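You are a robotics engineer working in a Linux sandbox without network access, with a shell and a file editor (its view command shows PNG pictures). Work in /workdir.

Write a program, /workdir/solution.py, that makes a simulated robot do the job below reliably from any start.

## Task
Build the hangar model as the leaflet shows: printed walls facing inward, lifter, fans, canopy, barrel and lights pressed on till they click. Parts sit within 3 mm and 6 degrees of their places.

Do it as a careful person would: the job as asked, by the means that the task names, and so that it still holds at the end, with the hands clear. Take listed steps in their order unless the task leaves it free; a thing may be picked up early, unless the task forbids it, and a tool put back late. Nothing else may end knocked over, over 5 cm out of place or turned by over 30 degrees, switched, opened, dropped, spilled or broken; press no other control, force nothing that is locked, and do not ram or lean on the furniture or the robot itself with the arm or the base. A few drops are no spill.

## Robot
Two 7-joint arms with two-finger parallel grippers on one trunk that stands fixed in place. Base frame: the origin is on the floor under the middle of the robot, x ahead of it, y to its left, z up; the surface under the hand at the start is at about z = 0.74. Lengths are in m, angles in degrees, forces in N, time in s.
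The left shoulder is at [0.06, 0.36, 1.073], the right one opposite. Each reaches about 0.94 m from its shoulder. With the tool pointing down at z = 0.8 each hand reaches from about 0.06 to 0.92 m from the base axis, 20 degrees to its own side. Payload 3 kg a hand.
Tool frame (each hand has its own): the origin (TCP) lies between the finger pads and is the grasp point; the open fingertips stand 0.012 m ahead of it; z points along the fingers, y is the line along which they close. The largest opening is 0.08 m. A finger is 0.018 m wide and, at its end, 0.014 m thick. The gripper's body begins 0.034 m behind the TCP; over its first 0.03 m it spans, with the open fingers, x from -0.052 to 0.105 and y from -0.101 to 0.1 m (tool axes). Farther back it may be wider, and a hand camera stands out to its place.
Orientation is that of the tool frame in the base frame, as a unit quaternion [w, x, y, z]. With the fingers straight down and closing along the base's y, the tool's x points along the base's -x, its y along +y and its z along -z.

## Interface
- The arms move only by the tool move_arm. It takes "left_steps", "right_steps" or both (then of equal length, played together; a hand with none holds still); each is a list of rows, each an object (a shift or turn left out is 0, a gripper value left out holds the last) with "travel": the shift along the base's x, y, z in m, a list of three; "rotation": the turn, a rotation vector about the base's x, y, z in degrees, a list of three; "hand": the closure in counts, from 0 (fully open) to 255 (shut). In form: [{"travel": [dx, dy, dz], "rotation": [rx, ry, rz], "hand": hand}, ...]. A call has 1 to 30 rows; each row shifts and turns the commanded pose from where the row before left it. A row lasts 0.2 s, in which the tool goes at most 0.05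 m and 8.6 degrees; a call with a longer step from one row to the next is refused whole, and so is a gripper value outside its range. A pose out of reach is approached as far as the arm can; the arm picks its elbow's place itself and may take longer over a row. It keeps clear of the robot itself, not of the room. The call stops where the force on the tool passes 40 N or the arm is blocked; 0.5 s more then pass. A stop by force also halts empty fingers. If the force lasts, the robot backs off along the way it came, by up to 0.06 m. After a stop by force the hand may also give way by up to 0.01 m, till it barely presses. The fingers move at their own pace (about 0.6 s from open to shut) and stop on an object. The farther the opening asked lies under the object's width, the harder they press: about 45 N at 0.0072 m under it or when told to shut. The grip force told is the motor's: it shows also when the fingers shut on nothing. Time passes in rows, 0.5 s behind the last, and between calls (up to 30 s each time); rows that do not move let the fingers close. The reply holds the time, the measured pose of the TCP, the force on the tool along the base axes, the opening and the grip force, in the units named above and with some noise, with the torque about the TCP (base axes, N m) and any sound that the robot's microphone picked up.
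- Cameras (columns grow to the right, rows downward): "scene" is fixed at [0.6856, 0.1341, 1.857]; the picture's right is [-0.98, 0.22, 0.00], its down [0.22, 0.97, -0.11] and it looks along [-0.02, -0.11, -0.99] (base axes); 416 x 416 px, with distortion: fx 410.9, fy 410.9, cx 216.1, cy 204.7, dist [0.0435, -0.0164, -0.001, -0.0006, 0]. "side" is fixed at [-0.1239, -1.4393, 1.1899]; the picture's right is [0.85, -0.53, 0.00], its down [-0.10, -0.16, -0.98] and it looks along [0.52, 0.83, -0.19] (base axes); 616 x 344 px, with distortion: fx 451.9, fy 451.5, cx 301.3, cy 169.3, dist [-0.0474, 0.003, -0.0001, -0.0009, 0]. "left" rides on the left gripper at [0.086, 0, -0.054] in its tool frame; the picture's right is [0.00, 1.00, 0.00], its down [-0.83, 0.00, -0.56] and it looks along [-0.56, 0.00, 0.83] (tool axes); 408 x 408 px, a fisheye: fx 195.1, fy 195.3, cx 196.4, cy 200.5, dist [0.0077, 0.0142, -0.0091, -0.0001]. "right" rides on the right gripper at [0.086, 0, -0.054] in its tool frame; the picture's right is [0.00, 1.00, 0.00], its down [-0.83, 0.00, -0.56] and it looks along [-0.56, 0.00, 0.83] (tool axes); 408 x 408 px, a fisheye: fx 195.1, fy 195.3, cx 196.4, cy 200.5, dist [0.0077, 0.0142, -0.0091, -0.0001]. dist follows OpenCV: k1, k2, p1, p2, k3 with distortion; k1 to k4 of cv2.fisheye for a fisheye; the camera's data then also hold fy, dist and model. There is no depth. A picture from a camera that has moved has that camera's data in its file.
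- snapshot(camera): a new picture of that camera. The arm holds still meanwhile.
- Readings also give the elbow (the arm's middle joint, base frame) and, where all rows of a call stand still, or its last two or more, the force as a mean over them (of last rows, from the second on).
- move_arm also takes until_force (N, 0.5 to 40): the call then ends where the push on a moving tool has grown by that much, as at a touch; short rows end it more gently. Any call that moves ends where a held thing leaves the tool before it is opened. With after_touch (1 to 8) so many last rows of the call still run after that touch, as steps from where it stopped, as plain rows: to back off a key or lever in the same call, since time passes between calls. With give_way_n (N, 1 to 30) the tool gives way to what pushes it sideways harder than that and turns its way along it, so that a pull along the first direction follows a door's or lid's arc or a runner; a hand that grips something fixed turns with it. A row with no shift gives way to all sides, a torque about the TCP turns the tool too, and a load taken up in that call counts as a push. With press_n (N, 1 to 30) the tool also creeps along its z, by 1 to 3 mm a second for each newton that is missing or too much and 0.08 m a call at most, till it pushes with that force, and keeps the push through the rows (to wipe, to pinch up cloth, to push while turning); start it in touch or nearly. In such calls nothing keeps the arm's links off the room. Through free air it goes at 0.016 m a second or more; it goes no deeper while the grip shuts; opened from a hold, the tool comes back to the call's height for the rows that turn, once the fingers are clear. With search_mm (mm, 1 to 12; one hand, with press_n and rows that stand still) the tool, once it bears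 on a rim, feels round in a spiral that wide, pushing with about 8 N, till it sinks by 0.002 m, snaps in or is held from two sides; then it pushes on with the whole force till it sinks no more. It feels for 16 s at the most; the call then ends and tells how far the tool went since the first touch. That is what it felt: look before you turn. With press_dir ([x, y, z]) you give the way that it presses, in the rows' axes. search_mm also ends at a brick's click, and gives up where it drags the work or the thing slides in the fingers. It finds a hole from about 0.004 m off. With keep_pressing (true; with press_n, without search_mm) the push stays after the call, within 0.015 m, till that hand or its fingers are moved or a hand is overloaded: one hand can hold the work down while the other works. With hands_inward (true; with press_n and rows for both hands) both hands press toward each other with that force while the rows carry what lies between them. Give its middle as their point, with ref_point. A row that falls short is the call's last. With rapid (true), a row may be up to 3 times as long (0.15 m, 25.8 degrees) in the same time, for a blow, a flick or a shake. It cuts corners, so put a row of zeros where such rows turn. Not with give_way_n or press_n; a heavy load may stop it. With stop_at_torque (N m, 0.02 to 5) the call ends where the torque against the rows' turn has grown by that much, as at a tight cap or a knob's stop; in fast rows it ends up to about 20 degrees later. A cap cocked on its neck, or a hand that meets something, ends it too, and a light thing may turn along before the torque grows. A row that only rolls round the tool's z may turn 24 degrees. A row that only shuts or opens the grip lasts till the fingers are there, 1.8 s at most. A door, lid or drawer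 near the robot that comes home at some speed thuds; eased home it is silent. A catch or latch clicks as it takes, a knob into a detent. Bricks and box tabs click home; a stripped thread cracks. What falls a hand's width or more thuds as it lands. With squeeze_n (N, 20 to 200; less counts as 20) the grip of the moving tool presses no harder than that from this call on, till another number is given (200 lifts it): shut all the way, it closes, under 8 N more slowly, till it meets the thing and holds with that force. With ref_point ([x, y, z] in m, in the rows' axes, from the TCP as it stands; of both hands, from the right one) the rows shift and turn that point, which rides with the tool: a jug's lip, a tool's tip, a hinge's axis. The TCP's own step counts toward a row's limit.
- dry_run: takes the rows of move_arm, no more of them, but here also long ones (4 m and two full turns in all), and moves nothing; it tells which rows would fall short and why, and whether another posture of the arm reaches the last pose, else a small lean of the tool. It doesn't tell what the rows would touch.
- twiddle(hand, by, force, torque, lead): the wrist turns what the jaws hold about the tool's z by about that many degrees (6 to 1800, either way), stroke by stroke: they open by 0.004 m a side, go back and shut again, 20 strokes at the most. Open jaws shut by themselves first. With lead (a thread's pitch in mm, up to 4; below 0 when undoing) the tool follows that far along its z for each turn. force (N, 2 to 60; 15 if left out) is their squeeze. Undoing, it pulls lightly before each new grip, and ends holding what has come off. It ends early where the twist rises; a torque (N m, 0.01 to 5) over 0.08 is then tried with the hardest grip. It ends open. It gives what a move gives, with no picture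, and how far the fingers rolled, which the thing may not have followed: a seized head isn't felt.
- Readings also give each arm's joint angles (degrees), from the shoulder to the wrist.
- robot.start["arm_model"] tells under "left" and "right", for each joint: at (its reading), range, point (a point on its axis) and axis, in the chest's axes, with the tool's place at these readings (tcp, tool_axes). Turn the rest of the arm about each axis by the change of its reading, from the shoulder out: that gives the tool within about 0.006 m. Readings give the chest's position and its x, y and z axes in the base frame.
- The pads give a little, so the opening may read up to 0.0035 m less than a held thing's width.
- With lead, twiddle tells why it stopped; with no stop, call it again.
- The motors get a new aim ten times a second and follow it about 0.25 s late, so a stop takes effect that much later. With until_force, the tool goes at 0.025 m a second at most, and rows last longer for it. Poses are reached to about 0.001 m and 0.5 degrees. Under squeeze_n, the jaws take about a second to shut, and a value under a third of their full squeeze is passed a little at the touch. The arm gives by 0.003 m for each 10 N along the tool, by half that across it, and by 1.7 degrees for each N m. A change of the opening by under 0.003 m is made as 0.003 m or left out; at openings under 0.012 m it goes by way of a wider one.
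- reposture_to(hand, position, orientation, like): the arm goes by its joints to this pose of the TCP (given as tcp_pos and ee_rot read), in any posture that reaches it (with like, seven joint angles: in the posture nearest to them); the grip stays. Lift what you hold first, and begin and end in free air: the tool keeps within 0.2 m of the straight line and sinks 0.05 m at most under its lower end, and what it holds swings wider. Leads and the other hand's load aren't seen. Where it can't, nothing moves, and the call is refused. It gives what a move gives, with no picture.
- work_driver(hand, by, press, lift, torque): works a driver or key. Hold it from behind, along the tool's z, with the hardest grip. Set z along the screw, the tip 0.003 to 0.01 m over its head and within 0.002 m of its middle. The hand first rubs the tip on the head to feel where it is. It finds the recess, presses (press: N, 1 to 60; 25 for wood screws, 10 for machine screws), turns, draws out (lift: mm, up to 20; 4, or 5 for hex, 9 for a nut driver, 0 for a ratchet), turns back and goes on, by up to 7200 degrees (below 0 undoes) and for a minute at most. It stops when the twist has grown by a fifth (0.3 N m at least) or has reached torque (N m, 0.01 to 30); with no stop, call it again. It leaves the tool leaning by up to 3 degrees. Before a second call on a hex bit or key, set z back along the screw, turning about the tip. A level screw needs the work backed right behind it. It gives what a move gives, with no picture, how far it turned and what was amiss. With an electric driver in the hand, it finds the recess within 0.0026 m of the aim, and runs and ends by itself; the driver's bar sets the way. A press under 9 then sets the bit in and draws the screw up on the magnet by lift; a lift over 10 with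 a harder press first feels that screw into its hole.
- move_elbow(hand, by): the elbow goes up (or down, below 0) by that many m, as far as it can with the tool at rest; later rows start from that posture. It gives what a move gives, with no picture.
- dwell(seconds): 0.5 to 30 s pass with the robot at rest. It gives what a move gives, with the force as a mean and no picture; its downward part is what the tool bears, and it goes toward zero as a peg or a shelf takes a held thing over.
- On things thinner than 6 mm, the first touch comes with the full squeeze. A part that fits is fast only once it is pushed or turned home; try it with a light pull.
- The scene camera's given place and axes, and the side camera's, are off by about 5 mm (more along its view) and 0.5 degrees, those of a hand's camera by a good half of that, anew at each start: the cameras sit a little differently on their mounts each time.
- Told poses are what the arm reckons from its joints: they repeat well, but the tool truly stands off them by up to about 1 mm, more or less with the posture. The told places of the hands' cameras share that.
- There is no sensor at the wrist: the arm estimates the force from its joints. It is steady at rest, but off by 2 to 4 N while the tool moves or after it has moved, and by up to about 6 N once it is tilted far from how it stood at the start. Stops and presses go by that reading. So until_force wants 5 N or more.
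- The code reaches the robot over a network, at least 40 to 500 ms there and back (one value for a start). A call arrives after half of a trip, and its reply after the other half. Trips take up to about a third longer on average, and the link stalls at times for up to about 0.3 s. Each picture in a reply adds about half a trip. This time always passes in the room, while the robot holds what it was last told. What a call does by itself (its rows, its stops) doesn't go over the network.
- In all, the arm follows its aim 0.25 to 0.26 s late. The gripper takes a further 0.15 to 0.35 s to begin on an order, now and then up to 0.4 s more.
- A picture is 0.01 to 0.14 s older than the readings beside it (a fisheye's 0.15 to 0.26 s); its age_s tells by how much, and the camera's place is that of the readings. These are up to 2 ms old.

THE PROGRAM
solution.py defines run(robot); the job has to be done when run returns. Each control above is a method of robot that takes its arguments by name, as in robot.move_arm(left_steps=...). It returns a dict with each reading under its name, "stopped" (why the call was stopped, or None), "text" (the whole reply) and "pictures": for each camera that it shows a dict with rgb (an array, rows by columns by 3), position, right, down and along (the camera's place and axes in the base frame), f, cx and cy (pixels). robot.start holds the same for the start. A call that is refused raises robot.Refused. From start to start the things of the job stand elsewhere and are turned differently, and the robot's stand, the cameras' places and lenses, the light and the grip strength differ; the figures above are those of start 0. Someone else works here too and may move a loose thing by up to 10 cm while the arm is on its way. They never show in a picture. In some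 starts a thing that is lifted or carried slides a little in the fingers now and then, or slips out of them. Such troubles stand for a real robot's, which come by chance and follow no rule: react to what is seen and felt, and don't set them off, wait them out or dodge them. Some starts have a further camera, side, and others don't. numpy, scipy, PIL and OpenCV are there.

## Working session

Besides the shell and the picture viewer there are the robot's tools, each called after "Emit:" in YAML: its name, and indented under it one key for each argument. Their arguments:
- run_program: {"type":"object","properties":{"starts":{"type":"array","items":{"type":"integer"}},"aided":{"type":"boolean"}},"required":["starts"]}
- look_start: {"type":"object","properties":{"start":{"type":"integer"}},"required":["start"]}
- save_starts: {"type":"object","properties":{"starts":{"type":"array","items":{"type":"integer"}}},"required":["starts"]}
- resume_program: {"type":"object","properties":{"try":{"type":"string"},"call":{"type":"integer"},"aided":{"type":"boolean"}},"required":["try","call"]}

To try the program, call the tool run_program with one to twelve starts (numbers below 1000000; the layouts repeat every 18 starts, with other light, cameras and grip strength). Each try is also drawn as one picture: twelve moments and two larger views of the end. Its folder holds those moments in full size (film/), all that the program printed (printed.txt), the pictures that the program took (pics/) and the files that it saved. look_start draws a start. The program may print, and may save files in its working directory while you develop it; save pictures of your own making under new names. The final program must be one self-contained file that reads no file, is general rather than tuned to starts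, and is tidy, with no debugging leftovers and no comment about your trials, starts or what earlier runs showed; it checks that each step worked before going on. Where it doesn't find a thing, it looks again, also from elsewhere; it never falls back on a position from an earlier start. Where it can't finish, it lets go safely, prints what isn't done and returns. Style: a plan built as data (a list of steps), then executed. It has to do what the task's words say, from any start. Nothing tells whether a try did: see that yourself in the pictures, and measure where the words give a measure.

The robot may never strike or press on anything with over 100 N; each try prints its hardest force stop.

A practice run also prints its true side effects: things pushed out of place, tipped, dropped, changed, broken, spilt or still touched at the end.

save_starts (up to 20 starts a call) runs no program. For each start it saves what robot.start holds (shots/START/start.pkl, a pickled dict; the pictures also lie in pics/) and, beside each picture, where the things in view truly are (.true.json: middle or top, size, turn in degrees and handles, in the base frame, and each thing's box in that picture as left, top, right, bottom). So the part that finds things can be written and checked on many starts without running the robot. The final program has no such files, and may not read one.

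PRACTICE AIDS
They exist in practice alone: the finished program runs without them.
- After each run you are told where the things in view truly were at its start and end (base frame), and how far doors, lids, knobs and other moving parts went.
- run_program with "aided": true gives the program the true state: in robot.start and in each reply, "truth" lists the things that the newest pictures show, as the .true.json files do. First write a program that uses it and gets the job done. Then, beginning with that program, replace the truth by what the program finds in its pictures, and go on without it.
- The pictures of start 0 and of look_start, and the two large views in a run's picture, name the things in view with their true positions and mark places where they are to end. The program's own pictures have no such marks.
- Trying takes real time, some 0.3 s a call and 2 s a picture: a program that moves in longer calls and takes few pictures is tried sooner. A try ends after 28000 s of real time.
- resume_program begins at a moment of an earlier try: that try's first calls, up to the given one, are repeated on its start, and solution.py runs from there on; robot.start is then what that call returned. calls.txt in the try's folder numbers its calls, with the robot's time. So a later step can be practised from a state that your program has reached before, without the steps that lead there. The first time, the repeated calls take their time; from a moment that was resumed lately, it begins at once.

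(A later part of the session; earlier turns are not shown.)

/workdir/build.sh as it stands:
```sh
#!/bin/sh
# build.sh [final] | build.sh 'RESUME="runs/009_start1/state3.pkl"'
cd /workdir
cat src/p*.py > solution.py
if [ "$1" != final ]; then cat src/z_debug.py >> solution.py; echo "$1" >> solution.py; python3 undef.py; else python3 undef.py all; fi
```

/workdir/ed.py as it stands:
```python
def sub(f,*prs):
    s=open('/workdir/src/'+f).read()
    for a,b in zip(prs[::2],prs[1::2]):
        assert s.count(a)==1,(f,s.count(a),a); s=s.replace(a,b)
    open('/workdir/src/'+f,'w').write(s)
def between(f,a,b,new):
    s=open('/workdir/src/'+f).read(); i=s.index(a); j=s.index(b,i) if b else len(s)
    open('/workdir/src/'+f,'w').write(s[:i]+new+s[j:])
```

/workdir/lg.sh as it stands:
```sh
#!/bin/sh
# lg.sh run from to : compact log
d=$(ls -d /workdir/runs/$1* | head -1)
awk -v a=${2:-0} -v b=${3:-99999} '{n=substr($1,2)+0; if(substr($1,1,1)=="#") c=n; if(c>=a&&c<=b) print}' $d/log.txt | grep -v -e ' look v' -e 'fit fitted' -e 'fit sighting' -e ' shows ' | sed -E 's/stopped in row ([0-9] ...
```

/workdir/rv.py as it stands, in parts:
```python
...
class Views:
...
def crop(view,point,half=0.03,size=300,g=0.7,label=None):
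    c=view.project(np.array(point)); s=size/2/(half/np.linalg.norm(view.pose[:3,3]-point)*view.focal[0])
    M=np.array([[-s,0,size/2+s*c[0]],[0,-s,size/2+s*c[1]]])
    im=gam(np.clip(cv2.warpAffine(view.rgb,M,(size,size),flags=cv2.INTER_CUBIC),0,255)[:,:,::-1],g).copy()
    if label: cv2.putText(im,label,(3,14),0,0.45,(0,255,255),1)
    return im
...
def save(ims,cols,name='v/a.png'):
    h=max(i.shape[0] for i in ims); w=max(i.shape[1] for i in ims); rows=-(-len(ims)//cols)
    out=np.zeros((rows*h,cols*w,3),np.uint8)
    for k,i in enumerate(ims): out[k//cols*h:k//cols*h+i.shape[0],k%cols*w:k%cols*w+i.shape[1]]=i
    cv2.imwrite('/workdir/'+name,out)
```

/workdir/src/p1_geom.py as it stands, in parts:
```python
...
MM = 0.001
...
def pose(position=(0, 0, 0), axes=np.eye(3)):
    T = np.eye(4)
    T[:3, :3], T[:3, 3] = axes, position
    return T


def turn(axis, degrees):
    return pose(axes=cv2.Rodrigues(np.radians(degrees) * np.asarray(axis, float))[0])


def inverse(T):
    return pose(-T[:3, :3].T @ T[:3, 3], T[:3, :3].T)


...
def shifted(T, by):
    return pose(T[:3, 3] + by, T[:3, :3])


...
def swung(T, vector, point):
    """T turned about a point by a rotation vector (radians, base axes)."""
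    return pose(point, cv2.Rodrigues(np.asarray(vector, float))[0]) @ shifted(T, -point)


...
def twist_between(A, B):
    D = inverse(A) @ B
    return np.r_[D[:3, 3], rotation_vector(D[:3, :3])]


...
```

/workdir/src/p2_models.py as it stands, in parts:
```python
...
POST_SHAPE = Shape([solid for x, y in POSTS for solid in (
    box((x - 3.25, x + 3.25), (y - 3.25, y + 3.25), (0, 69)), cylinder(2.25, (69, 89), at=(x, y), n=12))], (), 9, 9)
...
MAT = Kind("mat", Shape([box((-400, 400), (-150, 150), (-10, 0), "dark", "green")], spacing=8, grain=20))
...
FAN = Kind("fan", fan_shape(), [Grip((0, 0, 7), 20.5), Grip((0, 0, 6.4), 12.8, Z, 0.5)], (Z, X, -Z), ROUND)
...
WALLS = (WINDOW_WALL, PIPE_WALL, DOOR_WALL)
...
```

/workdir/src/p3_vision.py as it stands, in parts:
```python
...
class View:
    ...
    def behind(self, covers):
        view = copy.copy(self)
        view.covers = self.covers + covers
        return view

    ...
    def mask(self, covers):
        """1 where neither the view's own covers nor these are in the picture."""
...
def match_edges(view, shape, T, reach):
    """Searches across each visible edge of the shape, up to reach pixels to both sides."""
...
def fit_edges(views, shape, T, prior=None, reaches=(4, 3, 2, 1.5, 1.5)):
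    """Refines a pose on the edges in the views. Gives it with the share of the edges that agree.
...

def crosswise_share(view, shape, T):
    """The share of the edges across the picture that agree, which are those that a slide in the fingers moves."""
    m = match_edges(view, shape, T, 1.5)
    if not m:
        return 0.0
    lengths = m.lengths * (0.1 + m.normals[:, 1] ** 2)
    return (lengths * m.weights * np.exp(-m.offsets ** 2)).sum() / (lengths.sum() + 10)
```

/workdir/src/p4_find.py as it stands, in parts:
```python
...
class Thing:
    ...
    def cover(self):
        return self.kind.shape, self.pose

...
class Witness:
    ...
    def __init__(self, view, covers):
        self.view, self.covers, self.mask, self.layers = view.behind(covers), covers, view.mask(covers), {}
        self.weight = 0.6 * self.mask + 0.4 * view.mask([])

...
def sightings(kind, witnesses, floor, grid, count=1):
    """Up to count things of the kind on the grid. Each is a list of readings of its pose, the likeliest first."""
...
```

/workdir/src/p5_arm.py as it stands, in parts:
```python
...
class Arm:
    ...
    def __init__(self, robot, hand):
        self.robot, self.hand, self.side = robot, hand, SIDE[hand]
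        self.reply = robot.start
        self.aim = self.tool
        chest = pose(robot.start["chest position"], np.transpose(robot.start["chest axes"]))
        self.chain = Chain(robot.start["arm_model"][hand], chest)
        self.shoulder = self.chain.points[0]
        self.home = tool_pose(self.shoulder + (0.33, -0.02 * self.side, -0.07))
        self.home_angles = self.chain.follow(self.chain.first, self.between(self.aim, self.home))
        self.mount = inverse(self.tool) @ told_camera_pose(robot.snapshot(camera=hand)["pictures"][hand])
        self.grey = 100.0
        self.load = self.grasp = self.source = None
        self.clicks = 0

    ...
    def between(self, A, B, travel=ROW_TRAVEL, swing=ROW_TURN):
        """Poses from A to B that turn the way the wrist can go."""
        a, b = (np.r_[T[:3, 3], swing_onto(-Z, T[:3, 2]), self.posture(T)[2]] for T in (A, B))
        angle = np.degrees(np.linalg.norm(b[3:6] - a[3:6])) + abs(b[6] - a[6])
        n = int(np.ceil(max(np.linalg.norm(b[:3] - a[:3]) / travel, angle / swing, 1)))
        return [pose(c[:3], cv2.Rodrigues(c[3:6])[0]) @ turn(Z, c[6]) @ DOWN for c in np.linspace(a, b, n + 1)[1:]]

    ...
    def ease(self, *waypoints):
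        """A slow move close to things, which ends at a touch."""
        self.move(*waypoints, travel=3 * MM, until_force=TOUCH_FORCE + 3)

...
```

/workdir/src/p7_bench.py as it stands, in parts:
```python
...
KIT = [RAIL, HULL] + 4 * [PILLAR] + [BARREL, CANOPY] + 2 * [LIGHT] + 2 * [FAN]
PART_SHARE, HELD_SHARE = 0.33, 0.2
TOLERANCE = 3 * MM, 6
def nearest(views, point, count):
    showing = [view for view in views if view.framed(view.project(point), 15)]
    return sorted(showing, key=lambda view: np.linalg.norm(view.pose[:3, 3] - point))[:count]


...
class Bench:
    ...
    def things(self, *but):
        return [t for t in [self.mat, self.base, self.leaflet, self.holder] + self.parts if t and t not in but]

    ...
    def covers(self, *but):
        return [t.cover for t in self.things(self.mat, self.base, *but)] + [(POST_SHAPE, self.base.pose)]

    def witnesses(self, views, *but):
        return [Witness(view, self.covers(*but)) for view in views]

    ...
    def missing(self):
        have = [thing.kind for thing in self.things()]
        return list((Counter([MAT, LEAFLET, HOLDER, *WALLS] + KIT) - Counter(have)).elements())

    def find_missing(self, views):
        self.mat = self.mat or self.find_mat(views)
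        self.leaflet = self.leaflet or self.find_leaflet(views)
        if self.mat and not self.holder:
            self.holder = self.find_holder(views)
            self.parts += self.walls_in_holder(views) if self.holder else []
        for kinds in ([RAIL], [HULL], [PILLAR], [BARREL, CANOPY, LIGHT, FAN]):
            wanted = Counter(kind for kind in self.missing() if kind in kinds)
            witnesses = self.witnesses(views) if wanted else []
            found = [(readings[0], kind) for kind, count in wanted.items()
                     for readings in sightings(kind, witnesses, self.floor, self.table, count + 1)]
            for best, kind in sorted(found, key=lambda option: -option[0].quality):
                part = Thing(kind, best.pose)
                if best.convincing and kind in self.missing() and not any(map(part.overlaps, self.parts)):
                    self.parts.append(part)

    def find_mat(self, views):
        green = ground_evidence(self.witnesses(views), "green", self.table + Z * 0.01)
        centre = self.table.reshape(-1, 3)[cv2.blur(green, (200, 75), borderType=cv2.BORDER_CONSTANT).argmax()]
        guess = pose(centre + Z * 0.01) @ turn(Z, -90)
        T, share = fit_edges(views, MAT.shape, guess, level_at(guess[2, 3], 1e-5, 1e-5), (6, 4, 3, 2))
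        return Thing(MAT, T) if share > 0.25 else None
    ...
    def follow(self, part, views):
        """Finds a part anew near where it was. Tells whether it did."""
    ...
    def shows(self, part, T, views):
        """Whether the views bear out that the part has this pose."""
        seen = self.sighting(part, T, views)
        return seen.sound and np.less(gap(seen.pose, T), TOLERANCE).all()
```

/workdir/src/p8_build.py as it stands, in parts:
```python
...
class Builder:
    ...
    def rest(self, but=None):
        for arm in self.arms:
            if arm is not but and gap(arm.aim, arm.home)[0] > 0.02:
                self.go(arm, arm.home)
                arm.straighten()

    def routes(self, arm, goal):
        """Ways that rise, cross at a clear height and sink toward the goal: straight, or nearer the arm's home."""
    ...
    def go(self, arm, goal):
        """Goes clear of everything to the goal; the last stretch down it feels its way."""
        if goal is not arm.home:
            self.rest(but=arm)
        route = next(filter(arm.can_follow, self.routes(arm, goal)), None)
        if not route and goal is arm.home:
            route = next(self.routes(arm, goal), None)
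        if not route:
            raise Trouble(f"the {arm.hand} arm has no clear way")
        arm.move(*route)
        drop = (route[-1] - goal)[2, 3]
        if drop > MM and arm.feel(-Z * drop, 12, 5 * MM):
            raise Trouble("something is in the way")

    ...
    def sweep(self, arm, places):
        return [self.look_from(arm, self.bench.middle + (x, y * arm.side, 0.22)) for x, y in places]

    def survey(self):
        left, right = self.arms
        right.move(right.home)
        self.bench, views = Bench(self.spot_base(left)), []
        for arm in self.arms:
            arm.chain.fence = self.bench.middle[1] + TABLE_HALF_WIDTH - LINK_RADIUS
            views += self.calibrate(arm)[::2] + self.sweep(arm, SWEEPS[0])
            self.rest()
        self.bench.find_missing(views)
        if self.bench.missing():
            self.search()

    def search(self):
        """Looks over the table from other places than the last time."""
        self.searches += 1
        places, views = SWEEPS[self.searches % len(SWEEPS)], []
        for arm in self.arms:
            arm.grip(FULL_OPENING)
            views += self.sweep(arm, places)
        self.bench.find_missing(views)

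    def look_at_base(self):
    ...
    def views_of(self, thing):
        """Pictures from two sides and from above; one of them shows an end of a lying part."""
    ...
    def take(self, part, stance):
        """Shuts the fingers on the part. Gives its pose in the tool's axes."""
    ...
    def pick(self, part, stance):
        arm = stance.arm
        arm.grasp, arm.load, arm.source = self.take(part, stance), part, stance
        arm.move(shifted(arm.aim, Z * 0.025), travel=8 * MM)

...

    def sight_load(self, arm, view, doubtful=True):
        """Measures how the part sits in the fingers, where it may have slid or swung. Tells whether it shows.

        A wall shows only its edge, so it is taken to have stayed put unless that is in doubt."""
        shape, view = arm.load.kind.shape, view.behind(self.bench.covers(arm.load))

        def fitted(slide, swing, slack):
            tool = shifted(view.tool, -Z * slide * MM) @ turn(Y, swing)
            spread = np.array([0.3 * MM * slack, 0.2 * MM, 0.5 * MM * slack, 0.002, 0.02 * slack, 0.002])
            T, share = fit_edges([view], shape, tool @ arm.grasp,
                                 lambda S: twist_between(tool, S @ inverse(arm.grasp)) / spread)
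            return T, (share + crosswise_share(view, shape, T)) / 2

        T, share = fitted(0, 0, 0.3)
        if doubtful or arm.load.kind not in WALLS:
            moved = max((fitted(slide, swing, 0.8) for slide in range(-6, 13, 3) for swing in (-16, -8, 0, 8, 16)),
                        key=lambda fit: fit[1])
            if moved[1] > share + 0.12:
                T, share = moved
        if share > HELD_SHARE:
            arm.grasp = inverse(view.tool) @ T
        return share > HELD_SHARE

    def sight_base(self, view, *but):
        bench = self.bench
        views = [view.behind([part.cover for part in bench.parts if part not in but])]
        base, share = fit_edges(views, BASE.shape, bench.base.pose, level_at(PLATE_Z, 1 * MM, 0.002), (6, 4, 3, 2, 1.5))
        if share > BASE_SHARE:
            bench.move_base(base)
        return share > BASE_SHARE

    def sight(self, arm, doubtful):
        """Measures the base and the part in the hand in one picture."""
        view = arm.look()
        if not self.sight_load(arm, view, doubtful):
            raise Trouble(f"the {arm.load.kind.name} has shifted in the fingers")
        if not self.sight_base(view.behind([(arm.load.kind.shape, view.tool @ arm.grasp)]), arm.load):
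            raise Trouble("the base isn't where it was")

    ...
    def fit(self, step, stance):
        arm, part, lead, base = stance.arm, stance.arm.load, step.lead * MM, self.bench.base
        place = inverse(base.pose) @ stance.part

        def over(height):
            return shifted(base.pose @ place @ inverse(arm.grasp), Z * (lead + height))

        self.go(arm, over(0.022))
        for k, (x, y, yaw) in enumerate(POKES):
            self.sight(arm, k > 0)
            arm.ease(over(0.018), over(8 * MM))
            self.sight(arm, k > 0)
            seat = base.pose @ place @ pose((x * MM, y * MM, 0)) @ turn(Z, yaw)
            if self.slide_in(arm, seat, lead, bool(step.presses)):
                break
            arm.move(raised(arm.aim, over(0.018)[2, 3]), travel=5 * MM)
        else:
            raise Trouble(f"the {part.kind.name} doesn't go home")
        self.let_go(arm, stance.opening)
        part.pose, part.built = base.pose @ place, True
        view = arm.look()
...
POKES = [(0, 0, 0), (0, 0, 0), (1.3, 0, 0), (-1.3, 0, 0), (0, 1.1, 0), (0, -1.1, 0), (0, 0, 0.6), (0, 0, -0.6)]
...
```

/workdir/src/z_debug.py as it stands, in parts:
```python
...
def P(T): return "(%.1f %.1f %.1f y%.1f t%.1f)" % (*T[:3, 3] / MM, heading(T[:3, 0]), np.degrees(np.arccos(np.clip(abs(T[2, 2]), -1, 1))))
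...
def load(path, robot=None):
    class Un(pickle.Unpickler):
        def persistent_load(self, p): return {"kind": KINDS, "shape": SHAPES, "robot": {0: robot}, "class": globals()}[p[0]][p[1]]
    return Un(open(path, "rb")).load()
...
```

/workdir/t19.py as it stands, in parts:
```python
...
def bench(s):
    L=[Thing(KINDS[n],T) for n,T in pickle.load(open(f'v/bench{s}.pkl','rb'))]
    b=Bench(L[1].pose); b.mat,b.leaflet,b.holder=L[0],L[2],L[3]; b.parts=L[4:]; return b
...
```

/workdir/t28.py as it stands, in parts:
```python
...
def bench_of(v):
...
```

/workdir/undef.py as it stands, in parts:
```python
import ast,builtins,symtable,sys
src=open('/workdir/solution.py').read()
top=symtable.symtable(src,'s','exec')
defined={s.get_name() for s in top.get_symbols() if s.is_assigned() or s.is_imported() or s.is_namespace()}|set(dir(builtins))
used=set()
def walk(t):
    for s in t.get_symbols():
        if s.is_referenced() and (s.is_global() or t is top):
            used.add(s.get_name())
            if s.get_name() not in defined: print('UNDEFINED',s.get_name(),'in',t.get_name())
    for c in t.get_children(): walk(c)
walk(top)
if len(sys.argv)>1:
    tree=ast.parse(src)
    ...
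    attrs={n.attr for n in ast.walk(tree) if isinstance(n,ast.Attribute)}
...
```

```bash
cd /workdir && python3 - <<'EOF'
from ed import *
between('p3_vision.py','def crosswise_share',None,'''def crosswise_support(view, shape, T):
    """The length of the edges that agree, and of all. Those across the picture count most: a slide moves them."""
    m = match_edges(view, shape, T, 1.5)
    if not m:
        return 0.0, 0.0
    lengths = m.lengths * (0.25 + m.normals[:, 1] ** 2)
    return (lengths * m.weights * np.exp(-m.offsets ** 2)).sum(), lengths.sum()
''')
between('p8_build.py','    def sight_load(','    def sight_base(','''    def sight_load(self, arm, view):
        """Measures how the part sits in the fingers, where it may have slid or swung. Tells whether it shows.

        A wall shows only its edge, which tells nothing of a swing."""
        shape, view = arm.load.kind.shape, view.behind(self.bench.covers(arm.load))

        def fitted(slide, swing, slack):
            tool = shifted(view.tool, -Z * slide * MM) @ turn(Y, swing)
            spread = np.array([0.3 * MM * slack, 0.2 * MM, 0.5 * MM * slack, 0.002, 0.02 * slack, 0.002])
            return fit_edges([view], shape, tool @ arm.first_grasp,
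                             lambda S: twist_between(tool, S @ inverse(arm.first_grasp)) / spread)[0]

        moves = list(itertools.product(range(-6, 16, 3), [0] if arm.load.kind in WALLS else range(-16, 17, 8)))
        poses = [fitted(0, 0, 0.4)] + [fitted(*move, 0.8) for move in moves]
        agreeing, total = np.transpose([crosswise_support(view, shape, T) for T in poses])
        shares = agreeing / (np.maximum(total, total[0]) + 10)
        best = np.argmax(shares - np.r_[0, 0.15 + 0.007 * np.abs(moves)[:, 1]])
        if shares[best] > HELD_SHARE:
            arm.grasp = inverse(view.tool) @ poses[best]
        return shares[best] > HELD_SHARE

''')
sub('p8_build.py','def sight(self, arm, doubtful):','def sight(self, arm):','self.sight_load(arm, view, doubtful)','self.sight_load(arm, view)',
'''            self.sight(arm, k > 0)
            arm.ease(over(0.018), over(8 * MM))
            self.sight(arm, k > 0)
''','''            self.sight(arm)
            arm.ease(over(0.018), over(8 * MM))
            self.sight(arm)
''','for k, (x, y, yaw) in enumerate(POKES):','for x, y, yaw in POKES:',
'''        arm.grasp, arm.load, arm.source = self.take(part, stance), part, stance
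''','''        arm.grasp = arm.first_grasp = self.take(part, stance)
        arm.load, arm.source = part, stance
''',
'''        if not route and goal is arm.home:
            route = next(self.routes(arm, goal), None)
''','''        if not route and goal is arm.home:
            route = next(self.routes(arm, goal), None)
        elif not route:
            self.rest()
            route = next(filter(arm.can_follow, self.routes(arm, goal)), None)
''')
sub('p5_arm.py','self.load = self.grasp = self.source = None','self.load = self.grasp = self.first_grasp = self.source = None')
sub('p7_bench.py','PART_SHARE, HELD_SHARE = 0.33, 0.2','PART_SHARE, HELD_SHARE = 0.33, 0.15')
EOF
cat > t34.py <<'EOF'
exec(open('t28.py').read().split("if __name__=='__main__':\n for")[0])
V=Views('018_start26')
p=np.array([.824,-.34,.746]); ims=[]
ks=[k for k in range(len(V)) if V.raw[k]['hand']=='right'][-10:]
vs=[V[k] for k in ks]
for v in nearest(vs,p,8): ims.append(crop(v,p,0.04,240,label='%d %s'%(v.n,(v.pose[:3,3]*100).round())))
save(ims,4)
b=bench_of(vs[0])
for sel in (vs[:4],vs[4:],vs[:6],vs[6:]):
  for f in sightings(FAN,b.witnesses(sel),b.floor,b.table,2): print(P(f[0].pose),'%.2f %.2f'%(f[0].paint,f[0].edges))
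  print()
EOF
python3 t34.py
```

```text
(663.1 16.9 777.9 y62.9 t180.0) -0.17 0.45
(824.6 -340.3 745.5 y-67.0 t22.3) 0.08 0.25

(826.9 -339.1 740.0 y115.1 t0.0) 0.20 0.22
(663.8 14.0 777.9 y35.6 t180.0) -0.19 0.41

(826.5 -341.5 740.0 y-98.2 t0.0) 0.20 0.28
(664.3 16.4 778.0 y50.3 t180.0) -0.13 0.41

(821.3 -342.2 740.0 y110.2 t0.0) 0.16 0.24
(638.5 -74.5 765.5 y23.3 t0.0) 0.02 0.26
```

View /workdir/v/a.png

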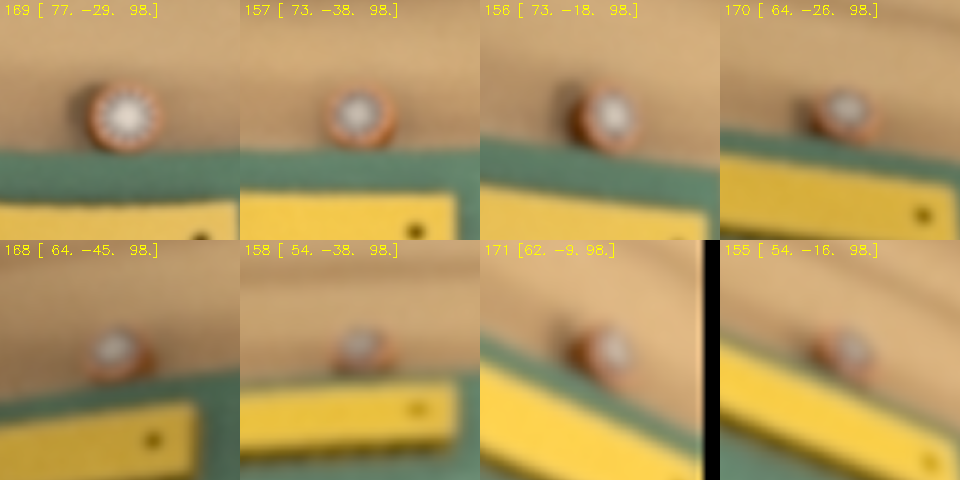

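```bash
cd /workdir && python3 - <<'EOF'
from ed import *
sub('p4_find.py','''        self.view, self.covers, self.mask, self.layers = view.behind(covers), covers, view.mask(covers), {}
''','''        self.view, self.covers = view.behind(covers), [cover for cover in covers if cover[0] is not MAT.shape]
        self.mask, self.layers = view.mask(self.covers), {}
''')
sub('p7_bench.py','''        return [t.cover for t in self.things(self.mat, self.base, *but)] + [(POST_SHAPE, self.base.pose)]
''','''        edge = [(MAT.shape, shifted(self.mat.pose, -Z * 2.5 * MM))] if self.mat else []
        return [t.cover for t in self.things(self.mat, self.base, *but)] + [(POST_SHAPE, self.base.pose)] + edge
''','''    def find_missing(self, views):
''','''    def find_missing(self, views):
        """Notes what the views show for sure. Gives hunches for the rest, the likeliest first."""
        hunches = []
''','''                part = Thing(kind, best.pose)
                if best.convincing and kind in self.missing() and not any(map(part.overlaps, self.parts)):
                    self.parts.append(part)
''','''                part = Thing(kind, best.pose)
                if best.convincing and self.lacks(part):
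                    self.parts.append(part)
                hunches += [(best.paint + best.edges, part)] * int(best.paint > 0.03)
        return [part for _, part in sorted(hunches, key=lambda hunch: -hunch[0])]

    def lacks(self, part):
        return part.kind in self.missing() and not any(map(part.overlaps, self.parts))
''')
sub('p8_build.py','''        self.bench.find_missing(views)
        if self.bench.missing():
            self.search()
''','''        self.take_stock(views)
        if self.bench.missing():
            self.search()

    def take_stock(self, views):
        """Notes what the views show, and looks closely at what may be a missing part."""
        for hunch in itertools.islice(filter(self.bench.lacks, self.bench.find_missing(views)), 4):
            if self.bench.follow(hunch, self.views_of(hunch)) and self.bench.lacks(hunch):
                self.bench.parts.append(hunch)
''','''            views += self.sweep(arm, places)
        self.bench.find_missing(views)
''','''            views += self.sweep(arm, places)
        self.take_stock(views)
''')
EOF
grep -n "def overlaps" -A3 src/p4_find.py; ./lg.sh 018_start24 708 727 150; grep -n "STEP\|slide_in\|snap" runs/018_start29/log.txt | grep -c slide_in; grep "press_n=[12]" runs/018_start29/log.txt runs/018_start2[46]/log.txt | sed -E 's/.*start([0-9]+).*(#[0-9]+).*press_n=([0-9]+).*-> \[(.*)\] F.*op([0-9.]+)/\1 \2 \3 op\5/; s/ELBOW\[.*\]//; s/ +/ /g' | cut -c1-30 | tr '\n' '|'
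```

```text
79:    def overlaps(self, other):
80-        return other.kind.shape.distance(apply(inverse(other.pose) @ self.pose, self.kind.shape.skin)).min() < -3 * MM
81-
82-
#708 . l 17 [-84.06 2. -14.07] -> [748.8 335.4 858.5] F [-0.8, 0.5, 0.3] op18.7 
#709 fit resting_pose pipe wall (748.4 335.1 756.2 y-89.1 t0.0) [0.05 0.58 -0.00 | -0.00 0.00 0.85] 0.61
#709 = True 0.1s
#710 . l 17 [ -0.4 -0.26 -37.32] uf=11 -> [747.7 335. 820.4] F [-1.2, -0.7, 1.5] op18.7 
#711 . l 4 [ 0.7 0.14 -2.22] -> [748.6 334.6 818.4] F [-0.9, -0.7, 0.9] op18.7 
#712 fit resting_pose pipe wall (748.5 334.9 756.0 y-90.4 t0.0) [0.22 0.13 -0.15 | 0.00 0.00 -1.29] 0.83
#712 = True 0.1s
#713 . l 4 [0. 0. 0.] hand=255 -> [748.7 334.6 818.6] F [-0.8, -0.5, 1.2] op2.6 
#714 . l 6 [ 0. 0. 25.] -> [748.8 335.1 843.4] F [-0.6, -0.3, -1.3] op2.6 
#714 fit pipe wall(-95, 12.5, 0) left(725.3 154.9 827.2 y179.9 t0.1) c0.7 op19
#715 . l 20 [ -22.46 -180.19 87. ] -> [730. 188. 929.6] F [-0.9, 1.7, 0.2] op0.0 thud STOP14 the held thing left the tool; the commanded pose is now t
#715 TROUBLE the left arm: STOP14 the held thing left the tool; the commanded pose is now the measured one
#715 free_hands
#716 . l 19 [-340.14 151.92 73.3 ] -> [ 389.9 339.7 1002.4] F [-0.2, -0.3, -0.2] op0.0 
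#717 . l repo 0 0.0 hand=left position=[0.38985600000000004, 0.339924, 1.0029] orientation=[0, 0, 1, 0] like=[1.8266912243929885, -34.5972345347658, 1
#717 look_at_base
#718 . l 23 [ 317.77 -318.26 -67.16] -> [707.1 21.3 936.1] F [0.4, 1.4, -0.5] op0.0 
#719 study pipe wall(729.6 188.1 765.5 y-15.9 t0.1)
#720 . l 4 [0. 0. 0.] hand=0 -> [707.1 21.3 936.2] F [0.4, 1.3, -0.4] op79.8 
#721 . l 12 [ 36.57 82.5 -54.19] -> [743.3 104.4 882. ] F [-0.3, -0.8, 0.5] op79.8 
#723 . l 11 [ 38.89 152.49 0. ] -> [782.1 256.5 881.9] F [-0.6, 0.9, 0.1] op79.8 
#725 . l 9 [ 28.25 -88.48 0. ] -> [810.6 167.8 882.1] F [-1.1, 1.3, -0.3] op79.8 
#726 follow pipe wall(729.6 188.1 765.5 y-15.9 t0.1) [v204 v205 v206]
#726 = False 0.2s
#726 = False 0.2s
#726 TROUBLE the pipe wall isn't where it was
#726 free_hands
#727 . l 23 [-421.49 171.75 121.34] -> [ 389.4 340.5 1002.6] F [-0.4, -0.5, 0.1] op79.8 
15
29 #131 14 op21.8 |29 #133 21 op21.8 snap |29 #168 14 op30.9 |29 #170 21 op30.9 |29 #172 28 op30.9 snap |29 #236 14 op19.4 snap |29 #266 14 op25.2 |29 #268 21 op25.2 |29 #270 28 op25.5 |29 #639 14 op15.6 |29 #641 21 op16.0 snap |29 #671 14 op15.6 |29 #673 21 op15.6 snap |24 #97 14 op21.6 |24 #99 21 op21.6 |24 #101 28 op21.6 snap |24 #132 14 op31.2 |24 #134 21 op31.2 |24 #136 28 op31.2 snap |24 #169 14 op19.2 snap |24 #496 14 op19.5 |24 #498 21 op19.5 snap |24 #533 14 op19.0 |24 #535 21 op19.0 |24 #537 28 op19.0 snap |26 #126 14 op21.6 |26 #128 21 op21.6 snap |26 #159 14 op31.1 |26 #161 21 op31.1 |26 #163 28 op31.1 |
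```

```bash
cd /workdir && ./build.sh
```

```text
(no output)
```

Emit:
run_program:
  starts: [32,33,38,39,40,44,46,49]
  aided: true

```text
start 32: the program ran to its end; ended at 1143 s after 503 calls; force stops 0; side effects: none; picture: runs/019_start32/film.png
truly, at the start (base frame, m): grooved pillar middle [0.715, 0.283, 0.785], turned -36.0 degrees; grooved pillar middle [0.613, 0.309, 0.785], turned 141.0 degrees; grooved pillar middle [0.454, 0.245, 0.751], turned 32.0 degrees; grooved pillar middle [0.534, 0.228, 0.785], turned -44.0 degrees; door wall panel middle [0.646, 0.185, 0.79], turned -90.0 degrees; pipe wall panel middle [0.698, 0.185, 0.79], turned -90.0 degrees; window wall panel middle [0.75, 0.185, 0.79], turned -90.0 degrees; corner rail middle [0.736, -0.365, 0.755], turned -90.0 degrees; warning light middle [0.601, -0.234, 0.76], turned 32.0 degrees; warning light middle [0.493, -0.161, 0.748], turned 93.0 degrees; lifter hull middle [0.505, -0.03, 0.762], turned 31.0 degrees; cockpit canopy middle [0.572, -0.428, 0.757], turned -135.0 degrees; fuel barrel middle [0.521, -0.213, 0.761], turned -22.0 degrees; lift fan middle [0.834, -0.344, 0.75], turned 112.0 degrees; lift fan middle [0.647, -0.351, 0.756], turned 65.0 degrees; hangar base middle [0.663, -0.09, 0.802], turned -90.0 degrees
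truly, at the end (base frame, m): 
#463 trouble: the left arm has no clear way
#468 trouble: the left arm has no clear way
#473 trouble: the left arm has no clear way
#478 trouble: the left arm has no clear way
#483 trouble: the left arm has no clear way
#488 trouble: the left arm has no clear way
#493 trouble: the left arm has no clear way
#498 trouble: the left arm has no clear way
#503 trouble: the left arm has no clear way
Not done: the pillar isn't fitted; the window wall isn't fitted; the pipe wall isn't fitted; the door wall isn't fitted; the rail isn't fitted; the light isn't fitted; the light isn't fitted; the left arm has no clear way
calls 503 views 125 clock 1143.1 real 1204 cpu 121

start 33: the program ran to its end; ended at 298 s after 123 calls; force stops 0; side effects: none; picture: runs/019_start33/film.png
truly, at the start (base frame, m): grooved pillar middle [0.577, 0.261, 0.785], turned 159.0 degrees; grooved pillar middle [0.807, 0.189, 0.785], turned 102.0 degrees; grooved pillar middle [0.472, -0.067, 0.751], turned 13.0 degrees; grooved pillar middle [0.577, 0.126, 0.785], turned 77.0 degrees; door wall panel middle [0.646, 0.235, 0.79], turned -90.0 degrees; pipe wall panel middle [0.698, 0.235, 0.79], turned -90.0 degrees; window wall panel middle [0.75, 0.235, 0.79], turned -90.0 degrees; corner rail middle [0.736, -0.315, 0.755], turned -90.0 degrees; warning light middle [0.551, -0.383, 0.76], turned 152.0 degrees; warning light middle [0.561, -0.189, 0.76], turned -162.0 degrees; lifter hull middle [0.581, -0.267, 0.763], turned 73.0 degrees; cockpit canopy middle [0.824, -0.383, 0.753], turned -17.0 degrees; fuel barrel middle [0.735, -0.456, 0.755], turned -120.0 degrees; lift fan middle [0.639, -0.385, 0.756], turned -96.0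 degrees; lift fan middle [0.599, -0.415, 0.756], turned -123.0 degrees; slotted wall holder middle [0.698, 0.235, 0.76], turned -90.0 degrees
truly, at the end (base frame, m): grooved pillar middle [0.577, 0.261, 0.785], turned 159.0 degrees; grooved pillar middle [0.807, 0.189, 0.785], turned 102.0 degrees; grooved pillar middle [0.472, -0.067, 0.751], turned 13.0 degrees; grooved pillar middle [0.577, 0.126, 0.785], turned 77.0 degrees; door wall panel middle [0.646, 0.235, 0.79], turned -90.0 degrees; pipe wall panel middle [0.698, 0.235, 0.79], turned -90.0 degrees; window wall panel middle [0.75, 0.235, 0.79], turned -90.0 degrees; corner rail middle [0.736, -0.315, 0.755], turned -90.0 degrees; warning light middle [0.551, -0.383, 0.76], turned 152.0 degrees; warning light middle [0.561, -0.189, 0.76], turned -162.0 degrees; lifter hull middle [0.581, -0.267, 0.763], turned 73.0 degrees; cockpit canopy middle [0.824, -0.383, 0.753], turned -17.0 degrees; fuel barrel middle [0.361, 0.035, 0.755], turned -72.0 degrees; lift fan middle [0.639, -0.385, 0.756], turned -96.0 degrees; lift fan middle [0.599, -0.415, 0.756], turned -123.0 degrees; slotted wall holder middle [0.698, 0.235, 0.76], turned -90.0 degrees
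#96 trouble: the left arm: stopped in row 19 (left hand): the arm was blocked (forearm on something outside); the commanded pose is now the measured one
#97 trouble: the left arm: stopped in row 5 (left hand): the arm was blocked; the commanded pose is now the measured one
#98 trouble: the left arm: stopped in row 4 (left hand): the arm was blocked; the commanded pose is now the measured one
#103 trouble: the left arm has no clear way
#108 trouble: the left arm has no clear way
#113 trouble: the left arm has no clear way
#118 trouble: the left arm has no clear way
#123 trouble: the left arm has no clear way
Not done: the barrel isn't fitted; the lifter isn't fitted; the fan isn't fitted; the fan isn't fitted; the canopy isn't fitted; the pillar isn't fitted; the pillar isn't fitted; the pillar isn't fitted; the pillar isn't fitted; the window wall isn't fitted; the pipe wall isn't fitted; the door wall isn't fitted; the rail isn't fitted; the light isn't fitted; the light isn't fitted; the left arm has no clear way
calls 123 views 36 clock 297.9 real 345 cpu 54

start 38: the program ran to its end; ended at 1830 s after 799 calls; force stops 0; side effects: none; picture: runs/019_start38/film.png
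truly, at the start (base frame, m): grooved pillar middle [0.527, 0.341, 0.785], turned -109.0 degrees; grooved pillar middle [0.869, 0.227, 0.751], turned 104.0 degrees; grooved pillar middle [0.601, 0.276, 0.785], turned 35.0 degrees; grooved pillar middle [0.529, -0.014, 0.785], turned -136.0 degrees; door wall panel middle [0.646, 0.235, 0.79], turned -90.0 degrees; pipe wall panel middle [0.698, 0.235, 0.79], turned -90.0 degrees; window wall panel middle [0.75, 0.235, 0.79], turned -90.0 degrees; corner rail middle [0.736, -0.315, 0.755], turned -90.0 degrees; warning light middle [0.585, -0.281, 0.76], turned 62.0 degrees; warning light middle [0.515, -0.285, 0.76], turned -93.0 degrees; lifter hull middle [0.559, -0.22, 0.763], turned 89.0 degrees; cockpit canopy middle [0.552, -0.41, 0.757], turned 20.0 degrees; fuel barrel middle [0.562, -0.453, 0.756], turned -132.0 degrees; lift fan middle [0.644, -0.201, 0.756], turned -34.0 degrees; lift fan middle [0.641, -0.432, 0.756], turned 101.0 degrees; slotted wall holder middle [0.698, 0.235, 0.76], turned -90.0 degrees
truly, at the end (base frame, m): grooved pillar middle [0.527, 0.341, 0.785], turned -109.0 degrees; grooved pillar middle [0.723, -0.04, 0.801], turned 90.0 degrees; grooved pillar middle [0.628, 0.055, 0.801], turned 0.0 degrees; grooved pillar middle [0.723, 0.055, 0.801], turned 180.0 degrees; door wall panel middle [0.646, 0.235, 0.79], turned -90.0 degrees; pipe wall panel middle [0.698, 0.235, 0.79], turned -90.0 degrees; window wall panel middle [0.75, 0.235, 0.79], turned -90.0 degrees; corner rail middle [0.736, -0.315, 0.755], turned -90.0 degrees; warning light middle [0.585, -0.281, 0.76], turned 62.0 degrees; warning light middle [0.515, -0.285, 0.76], turned -93.0 degrees; lifter hull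 middle [0.639, -0.067, 0.779], turned -90.0 degrees; cockpit canopy middle [0.639, -0.071, 0.793], turned -90.0 degrees; fuel barrel middle [0.683, 0.01, 0.781], turned 129.0 degrees; lift fan middle [0.598, -0.05, 0.778], turned -38.0 degrees; lift fan middle [0.68, -0.05, 0.778], turned -68.0 degrees; slotted wall holder middle [0.698, 0.235, 0.76], turned -90.0 degrees
Not done: the pillar isn't fitted; the window wall isn't fitted; the pipe wall isn't fitted; the door wall isn't fitted; the rail isn't fitted; the light isn't fitted; the light isn't fitted; no pillar is to be seen
calls 799 views 233 clock 1829.9 real 1654 cpu 141

start 39: the program ran to its end; ended at 555 s after 227 calls; force stops 8, the hardest at 50 N; side effects: none; picture: runs/019_start39/film.png
truly, at the start (base frame, m): grooved pillar middle [0.56, 0.408, 0.751], turned 155.0 degrees; grooved pillar middle [0.681, 0.424, 0.751], turned -94.0 degrees; grooved pillar middle [0.644, 0.176, 0.785], turned 149.0 degrees; grooved pillar middle [0.695, 0.309, 0.785], turned 69.0 degrees; door wall panel middle [0.696, 0.235, 0.79], turned -90.0 degrees; pipe wall panel middle [0.748, 0.235, 0.79], turned -90.0 degrees; window wall panel middle [0.8, 0.235, 0.79], turned -90.0 degrees; corner rail middle [0.786, -0.315, 0.755], turned -90.0 degrees; warning light middle [0.698, -0.331, 0.76], turned 4.0 degrees; warning light middle [0.633, -0.401, 0.76], turned -21.0 degrees; lifter hull middle [0.55, -0.25, 0.76], turned -143.0 degrees; cockpit canopy middle [0.708, -0.46, 0.75], turned 153.0 degrees; fuel barrel middle [0.643, -0.46, 0.755], turned -112.0 degrees; lift fan middle [0.664, -0.215, 0.756], turned -105.0 degrees; lift fan middle [0.685, -0.377, 0.756],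 turned 94.0 degrees; hangar base middle [0.713, -0.04, 0.802], turned -90.0 degrees
truly, at the end (base frame, m): grooved pillar middle [0.56, 0.408, 0.751], turned 155.0 degrees; grooved pillar middle [0.681, 0.424, 0.751], turned -94.0 degrees; grooved pillar middle [0.644, 0.176, 0.785], turned 149.0 degrees; grooved pillar middle [0.695, 0.309, 0.785], turned 69.0 degrees; door wall panel middle [0.696, 0.235, 0.79], turned -90.0 degrees; pipe wall panel middle [0.748, 0.235, 0.79], turned -90.0 degrees; window wall panel middle [0.8, 0.235, 0.79], turned -90.0 degrees; corner rail middle [0.786, -0.315, 0.755], turned -90.0 degrees; warning light middle [0.698, -0.331, 0.76], turned 4.0 degrees; warning light middle [0.633, -0.401, 0.76], turned -21.0 degrees; lifter hull middle [0.55, -0.25, 0.76], turned -143.0 degrees; cockpit canopy middle [0.708, -0.46, 0.75], turned 153.0 degrees; fuel barrel middle [0.427, -0.369, 0.751], turned -135.0 degrees; lift fan middle [0.664, -0.215, 0.756], turned -105.0 degrees; lift fan middle [0.685, -0.377, 0.756], turned 94.0 degrees; slotted wall holder middle [0.748, 0.235, 0.76], turned -90.0 degrees
#92 trouble: the left arm: stopped in row 20 (right hand): the force on the tool passed its limit at 48 N (the readings are from after the stop); the commanded pose is now the measured one
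#109 trouble: the left arm: stopped in row 29 (right hand): the force on the tool passed its limit at 40 N (the readings are from after the stop) (hand on the other arm); the commanded pose is now the measured one
#129 trouble: the left arm: stopped in row 29 (right hand): the force on the tool passed its limit at 40 N (the readings are from after the stop); the commanded pose is now the measured one
#147 trouble: the left arm: stopped in row 29 (right hand): the force on the tool passed its limit at 46 N (the readings are from after the stop) (hand on the other arm); the commanded pose is now the measured one
#165 trouble: the left arm: stopped in row 28 (right hand): the force on the tool passed its limit at 41 N (the readings are from after the stop); the commanded pose is now the measured one
#185 trouble: the left arm: stopped in row 29 (right hand): the force on the tool passed its limit at 40 N (the readings are from after the stop); the commanded pose is now the measured one
#203 trouble: the left arm: stopped in row 29 (right hand): the force on the tool passed its limit at 45 N (the readings are from after the stop); the commanded pose is now the measured one
#207 trouble: the right arm: it fell short
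#224 trouble: the left arm: stopped in row 29 (right hand): the force on the tool passed its limit at 50 N (the readings are from after the stop); the commanded pose is now the measured one
Not done: the barrel isn't fitted; the lifter isn't fitted; the fan isn't fitted; the fan isn't fitted; the canopy isn't fitted; the pillar isn't fitted; the pillar isn't fitted; the pillar isn't fitted; the pillar isn't fitted; the window wall isn't fitted; the pipe wall isn't fitted; the door wall isn't fitted; the rail isn't fitted; the light isn't fitted; the light isn't fitted; the left arm: stopped in row 29 (right hand): the force on the tool passed its limit at 50 N (the readings are from after the stop); the commanded pose is now the measured one
calls 227 views 59 clock 554.6 real 535 cpu 88

start 40: the program ran to its end; ended at 1474 s after 706 calls; force stops 0; side effects: none; picture: runs/019_start40/film.png
truly, at the start (base frame, m): grooved pillar middle [0.737, 0.311, 0.785], turned -24.0 degrees; grooved pillar middle [0.527, 0.303, 0.785], turned 144.0 degrees; grooved pillar middle [0.532, 0.081, 0.785], turned 76.0 degrees; grooved pillar middle [0.465, 0.214, 0.751], turned 116.0 degrees; door wall panel middle [0.646, 0.235, 0.79], turned -90.0 degrees; pipe wall panel middle [0.698, 0.235, 0.79], turned -90.0 degrees; window wall panel middle [0.75, 0.235, 0.79], turned -90.0 degrees; corner rail middle [0.736, -0.315, 0.755], turned -90.0 degrees; warning light middle [0.643, -0.492, 0.748], turned -178.0 degrees; warning light middle [0.583, -0.374, 0.76], turned -91.0 degrees; lifter hull middle [0.535, -0.252, 0.763], turned -132.0 degrees; cockpit canopy middle [0.627, -0.277, 0.757], turned -163.0 degrees; fuel barrel middle [0.703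, -0.39, 0.765], turned -90.0 degrees; lift fan middle [0.569, -0.456, 0.75], turned -13.0 degrees; lift fan middle [0.633, -0.211, 0.756], turned 84.0 degrees; slotted wall holder middle [0.698, 0.235, 0.76], turned -90.0 degrees
truly, at the end (base frame, m): grooved pillar middle [0.723, 0.055, 0.801], turned 0.0 degrees; grooved pillar middle [0.554, 0.34, 0.761], turned 144.0 degrees; grooved pillar middle [0.628, 0.055, 0.801], turned 90.0 degrees; grooved pillar middle [0.723, -0.04, 0.801], turned -90.0 degrees; door wall panel middle [0.646, 0.235, 0.79], turned -90.0 degrees; pipe wall panel middle [0.698, 0.235, 0.79], turned -90.0 degrees; window wall panel middle [0.75, 0.235, 0.79], turned -90.0 degrees; corner rail middle [0.736, -0.315, 0.755], turned -90.0 degrees; warning light middle [0.643, -0.492, 0.748], turned -178.0 degrees; warning light middle [0.583, -0.374, 0.76], turned -91.0 degrees; lifter hull middle [0.639, -0.067, 0.779], turned -90.0 degrees; cockpit canopy middle [0.639, -0.071, 0.793], turned -90.0 degrees; fuel barrel middle [0.683, 0.01, 0.781], turned 3.0 degrees; lift fan middle [0.598, -0.05, 0.778], turned -109.0 degrees; lift fan middle [0.68, -0.05, 0.778], turned -108.0 degrees; slotted wall holder middle [0.698, 0.235, 0.76], turned -90.0 degrees
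Not done: the pillar isn't fitted; the window wall isn't fitted; the pipe wall isn't fitted; the door wall isn't fitted; the rail isn't fitted; the light isn't fitted; the light isn't fitted; no pillar is to be seen
calls 706 views 214 clock 1473.6 real 1361 cpu 101

start 44: the program ran to its end; ended at 1018 s after 477 calls; force stops 0; side effects: none; picture: runs/019_start44/film.png
truly, at the start (base frame, m): grooved pillar middle [0.825, 0.3, 0.775], turned -3.0 degrees; grooved pillar middle [0.518, 0.287, 0.785], turned 163.0 degrees; grooved pillar middle [0.742, 0.363, 0.785], turned -8.0 degrees; grooved pillar middle [0.461, 0.341, 0.751], turned 160.0 degrees; door wall panel middle [0.646, 0.285, 0.79], turned -90.0 degrees; pipe wall panel middle [0.698, 0.285, 0.79], turned -90.0 degrees; window wall panel middle [0.75, 0.285, 0.79], turned -90.0 degrees; corner rail middle [0.735, -0.265, 0.755], turned -90.0 degrees; warning light middle [0.561, -0.341, 0.76], turned 21.0 degrees; warning light middle [0.629, -0.387, 0.76], turned -135.0 degrees; lifter hull middle [0.519, -0.221, 0.763], turned 98.0 degrees; cockpit canopy middle [0.506, -0.026, 0.754], turned 131.0 degrees; fuel barrel middle [0.645, -0.237, 0.761], turned 35.0 degrees; lift fan middle [0.824, -0.341, 0.746], turned 97.0 degrees; lift fan middle [0.592, -0.14, 0.756], turned -7.0 degrees; hangar base middle [0.663, 0.01, 0.802], turned -90.0 degrees
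truly, at the end (base frame, m): grooved pillar middle [0.825, 0.3, 0.775], turned -3.0 degrees; grooved pillar middle [0.518, 0.287, 0.785], turned 163.0 degrees; grooved pillar middle [0.742, 0.363, 0.785], turned -8.0 degrees; grooved pillar middle [0.461, 0.341, 0.751], turned 160.0 degrees; door wall panel middle [0.646, 0.285, 0.79], turned -90.0 degrees; pipe wall panel middle [0.698, 0.285, 0.79], turned -90.0 degrees; window wall panel middle [0.75, 0.285, 0.79], turned -90.0 degrees; corner rail middle [0.735, -0.265, 0.755], turned -90.0 degrees; warning light middle [0.561, -0.341, 0.76], turned 21.0 degrees; warning light middle [0.629, -0.387, 0.76], turned -135.0 degrees; lifter hull middle [0.639, -0.017, 0.779], turned -90.0 degrees; cockpit canopy middle [0.506, -0.026, 0.754], turned 131.0 degrees; fuel barrel middle [0.683, 0.06, 0.782], turned -78.0 degrees; lift fan middle [0.824, -0.341, 0.746], turned 97.0 degrees; lift fan middle [0.68, 0.0, 0.778], turned 111.0 degrees; slotted wall holder middle [0.698, 0.285, 0.76], turned -90.0 degrees
Not done: the fan isn't fitted; the canopy isn't fitted; the pillar isn't fitted; the pillar isn't fitted; the pillar isn't fitted; the pillar isn't fitted; the window wall isn't fitted; the pipe wall isn't fitted; the door wall isn't fitted; the rail isn't fitted; the light isn't fitted; the light isn't fitted; no fan is to be seen
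calls 477 views 163 clock 1018.3 real 896 cpu 72

start 46: the program ran to its end; ended at 2228 s after 973 calls; force stops 1, the hardest at 40 N; side effects: none; picture: runs/019_start46/film.png
truly, at the start (base frame, m): grooved pillar middle [0.588, 0.287, 0.785], turned -63.0 degrees; grooved pillar middle [0.544, -0.007, 0.785], turned -31.0 degrees; grooved pillar middle [0.53, 0.191, 0.785], turned -84.0 degrees; grooved pillar middle [0.54, -0.056, 0.785], turned -85.0 degrees; door wall panel middle [0.646, 0.185, 0.79], turned -90.0 degrees; pipe wall panel middle [0.698, 0.185, 0.79], turned -90.0 degrees; window wall panel middle [0.75, 0.185, 0.79], turned -90.0 degrees; corner rail middle [0.736, -0.365, 0.755], turned -90.0 degrees; warning light middle [0.735, -0.501, 0.748], turned -7.0 degrees; warning light middle [0.611, -0.395, 0.76], turned 171.0 degrees; lifter hull middle [0.573, -0.292, 0.763], turned -100.0 degrees; cockpit canopy middle [0.625, -0.507, 0.753], turned -90.0 degrees; fuel barrel middle [0.862, -0.44, 0.751], turned -54.0 degrees; lift fan middle [0.548, -0.196, 0.756], turned 44.0 degrees; lift fan middle [0.618, -0.45, 0.756], turned -90.0 degrees; slotted wall holder middle [0.698, 0.185, 0.76], turned -90.0 degrees
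truly, at the end (base frame, m): grooved pillar middle [0.723, 0.005, 0.801], turned -90.0 degrees; grooved pillar middle [0.723, -0.09, 0.801], turned -89.0 degrees; grooved pillar middle [0.628, 0.005, 0.801], turned -92.0 degrees; grooved pillar middle [0.724, -0.185, 0.801], turned -91.0 degrees; door wall panel middle [0.723, -0.138, 0.8], turned -90.0 degrees; pipe wall panel middle [0.675, 0.005, 0.8], turned 0.0 degrees; window wall panel middle [0.723, -0.042, 0.8], turned -90.0 degrees; corner rail middle [0.676, -0.09, 0.841], turned -90.0 degrees; warning light middle [0.735, -0.501, 0.748], turned -7.0 degrees; warning light middle [0.723, -0.185, 0.856], turned 171.0 degrees; lifter hull middle [0.639, -0.117, 0.779], turned -90.0 degrees; cockpit canopy middle [0.639, -0.122, 0.793], turned -90.0 degrees; fuel barrel middle [0.683, -0.04, 0.781], turned 124.0 degrees; lift fan middle [0.68, -0.1, 0.778], turned -153.0 degrees; lift fan middle [0.598, -0.1, 0.778], turned -79.0 degrees; slotted wall holder middle [0.697, 0.185, 0.76], turned -90.0 degrees
#112 trouble: the barrel isn't where it was
#300 trouble: the right arm has no clear way
Not done: the light isn't fitted; no light is to be seen
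calls 973 views 288 clock 2228.0 real 2161 cpu 158

start 49: the program ran to its end; ended at 1968 s after 915 calls; force stops 1, the hardest at 45 N; side effects: none; picture: runs/019_start49/film.png
truly, at the start (base frame, m): grooved pillar middle [0.561, 0.15, 0.751], turned -100.0 degrees; grooved pillar middle [0.739, 0.171, 0.785], turned -99.0 degrees; grooved pillar middle [0.907, 0.359, 0.785], turned 150.0 degrees; grooved pillar middle [0.675, 0.285, 0.785], turned 30.0 degrees; door wall panel middle [0.746, 0.285, 0.79], turned -90.0 degrees; pipe wall panel middle [0.798, 0.285, 0.79], turned -90.0 degrees; window wall panel middle [0.85, 0.285, 0.79], turned -90.0 degrees; corner rail middle [0.836, -0.265, 0.755], turned -90.0 degrees; warning light middle [0.751, -0.137, 0.76], turned -44.0 degrees; warning light middle [0.684, -0.375, 0.76], turned 107.0 degrees; lifter hull middle [0.618, -0.203, 0.763], turned 3.0 degrees; cockpit canopy middle [0.736, -0.364, 0.757], turned 1.0 degrees; fuel barrel middle [0.803, -0.34, 0.765], turned -90.0 degrees; lift fan middle [0.636, -0.03, 0.756], turned -14.0 degrees; lift fan middle [0.72, -0.314, 0.756], turned 22.0 degrees; slotted wall holder middle [0.798, 0.285, 0.76], turned -90.0 degrees
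truly, at the end (base frame, m): grooved pillar middle [0.8, -0.059, 0.801], turned -83.0 degrees; grooved pillar middle [0.685, 0.119, 0.801], turned -174.0 degrees; grooved pillar middle [0.79, 0.035, 0.801], turned -173.0 degrees; grooved pillar middle [0.779, 0.129, 0.801], turned 7.0 degrees; door wall panel middle [0.795, -0.012, 0.8], turned -84.0 degrees; pipe wall panel middle [0.732, 0.124, 0.8], turned 6.0 degrees; window wall panel middle [0.784, 0.082, 0.8], turned -83.0 degrees; corner rail middle [0.837, -0.266, 0.755], turned -90.0 degrees; warning light middle [0.751, -0.137, 0.76], turned -44.0 degrees; warning light middle [0.684, -0.375, 0.76], turned 107.0 degrees; lifter hull middle [0.71, -0.002, 0.779], turned -84.0 degrees; cockpit canopy middle [0.71, -0.006, 0.793], turned -84.0 degrees; fuel barrel middle [0.745, 0.08, 0.781], turned -94.0 degrees; lift fan middle [0.749, 0.02, 0.777], turned -26.0 degrees; lift fan middle [0.667, 0.011, 0.777], turned 117.0 degrees
#173 trouble: the right arm: stopped in row 12 (right hand): the held thing left the tool; the commanded pose is now the measured one
#478 trouble: the right arm: stopped in row 11 (right hand): the held thing left the tool; the commanded pose is now the measured one
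#491 trouble: the pillar isn't where it was
Not done: the rail isn't fitted; the light isn't fitted; the light isn't fitted; the rail didn't get to its place
calls 915 views 230 clock 1967.5 real 2034 cpu 220
```

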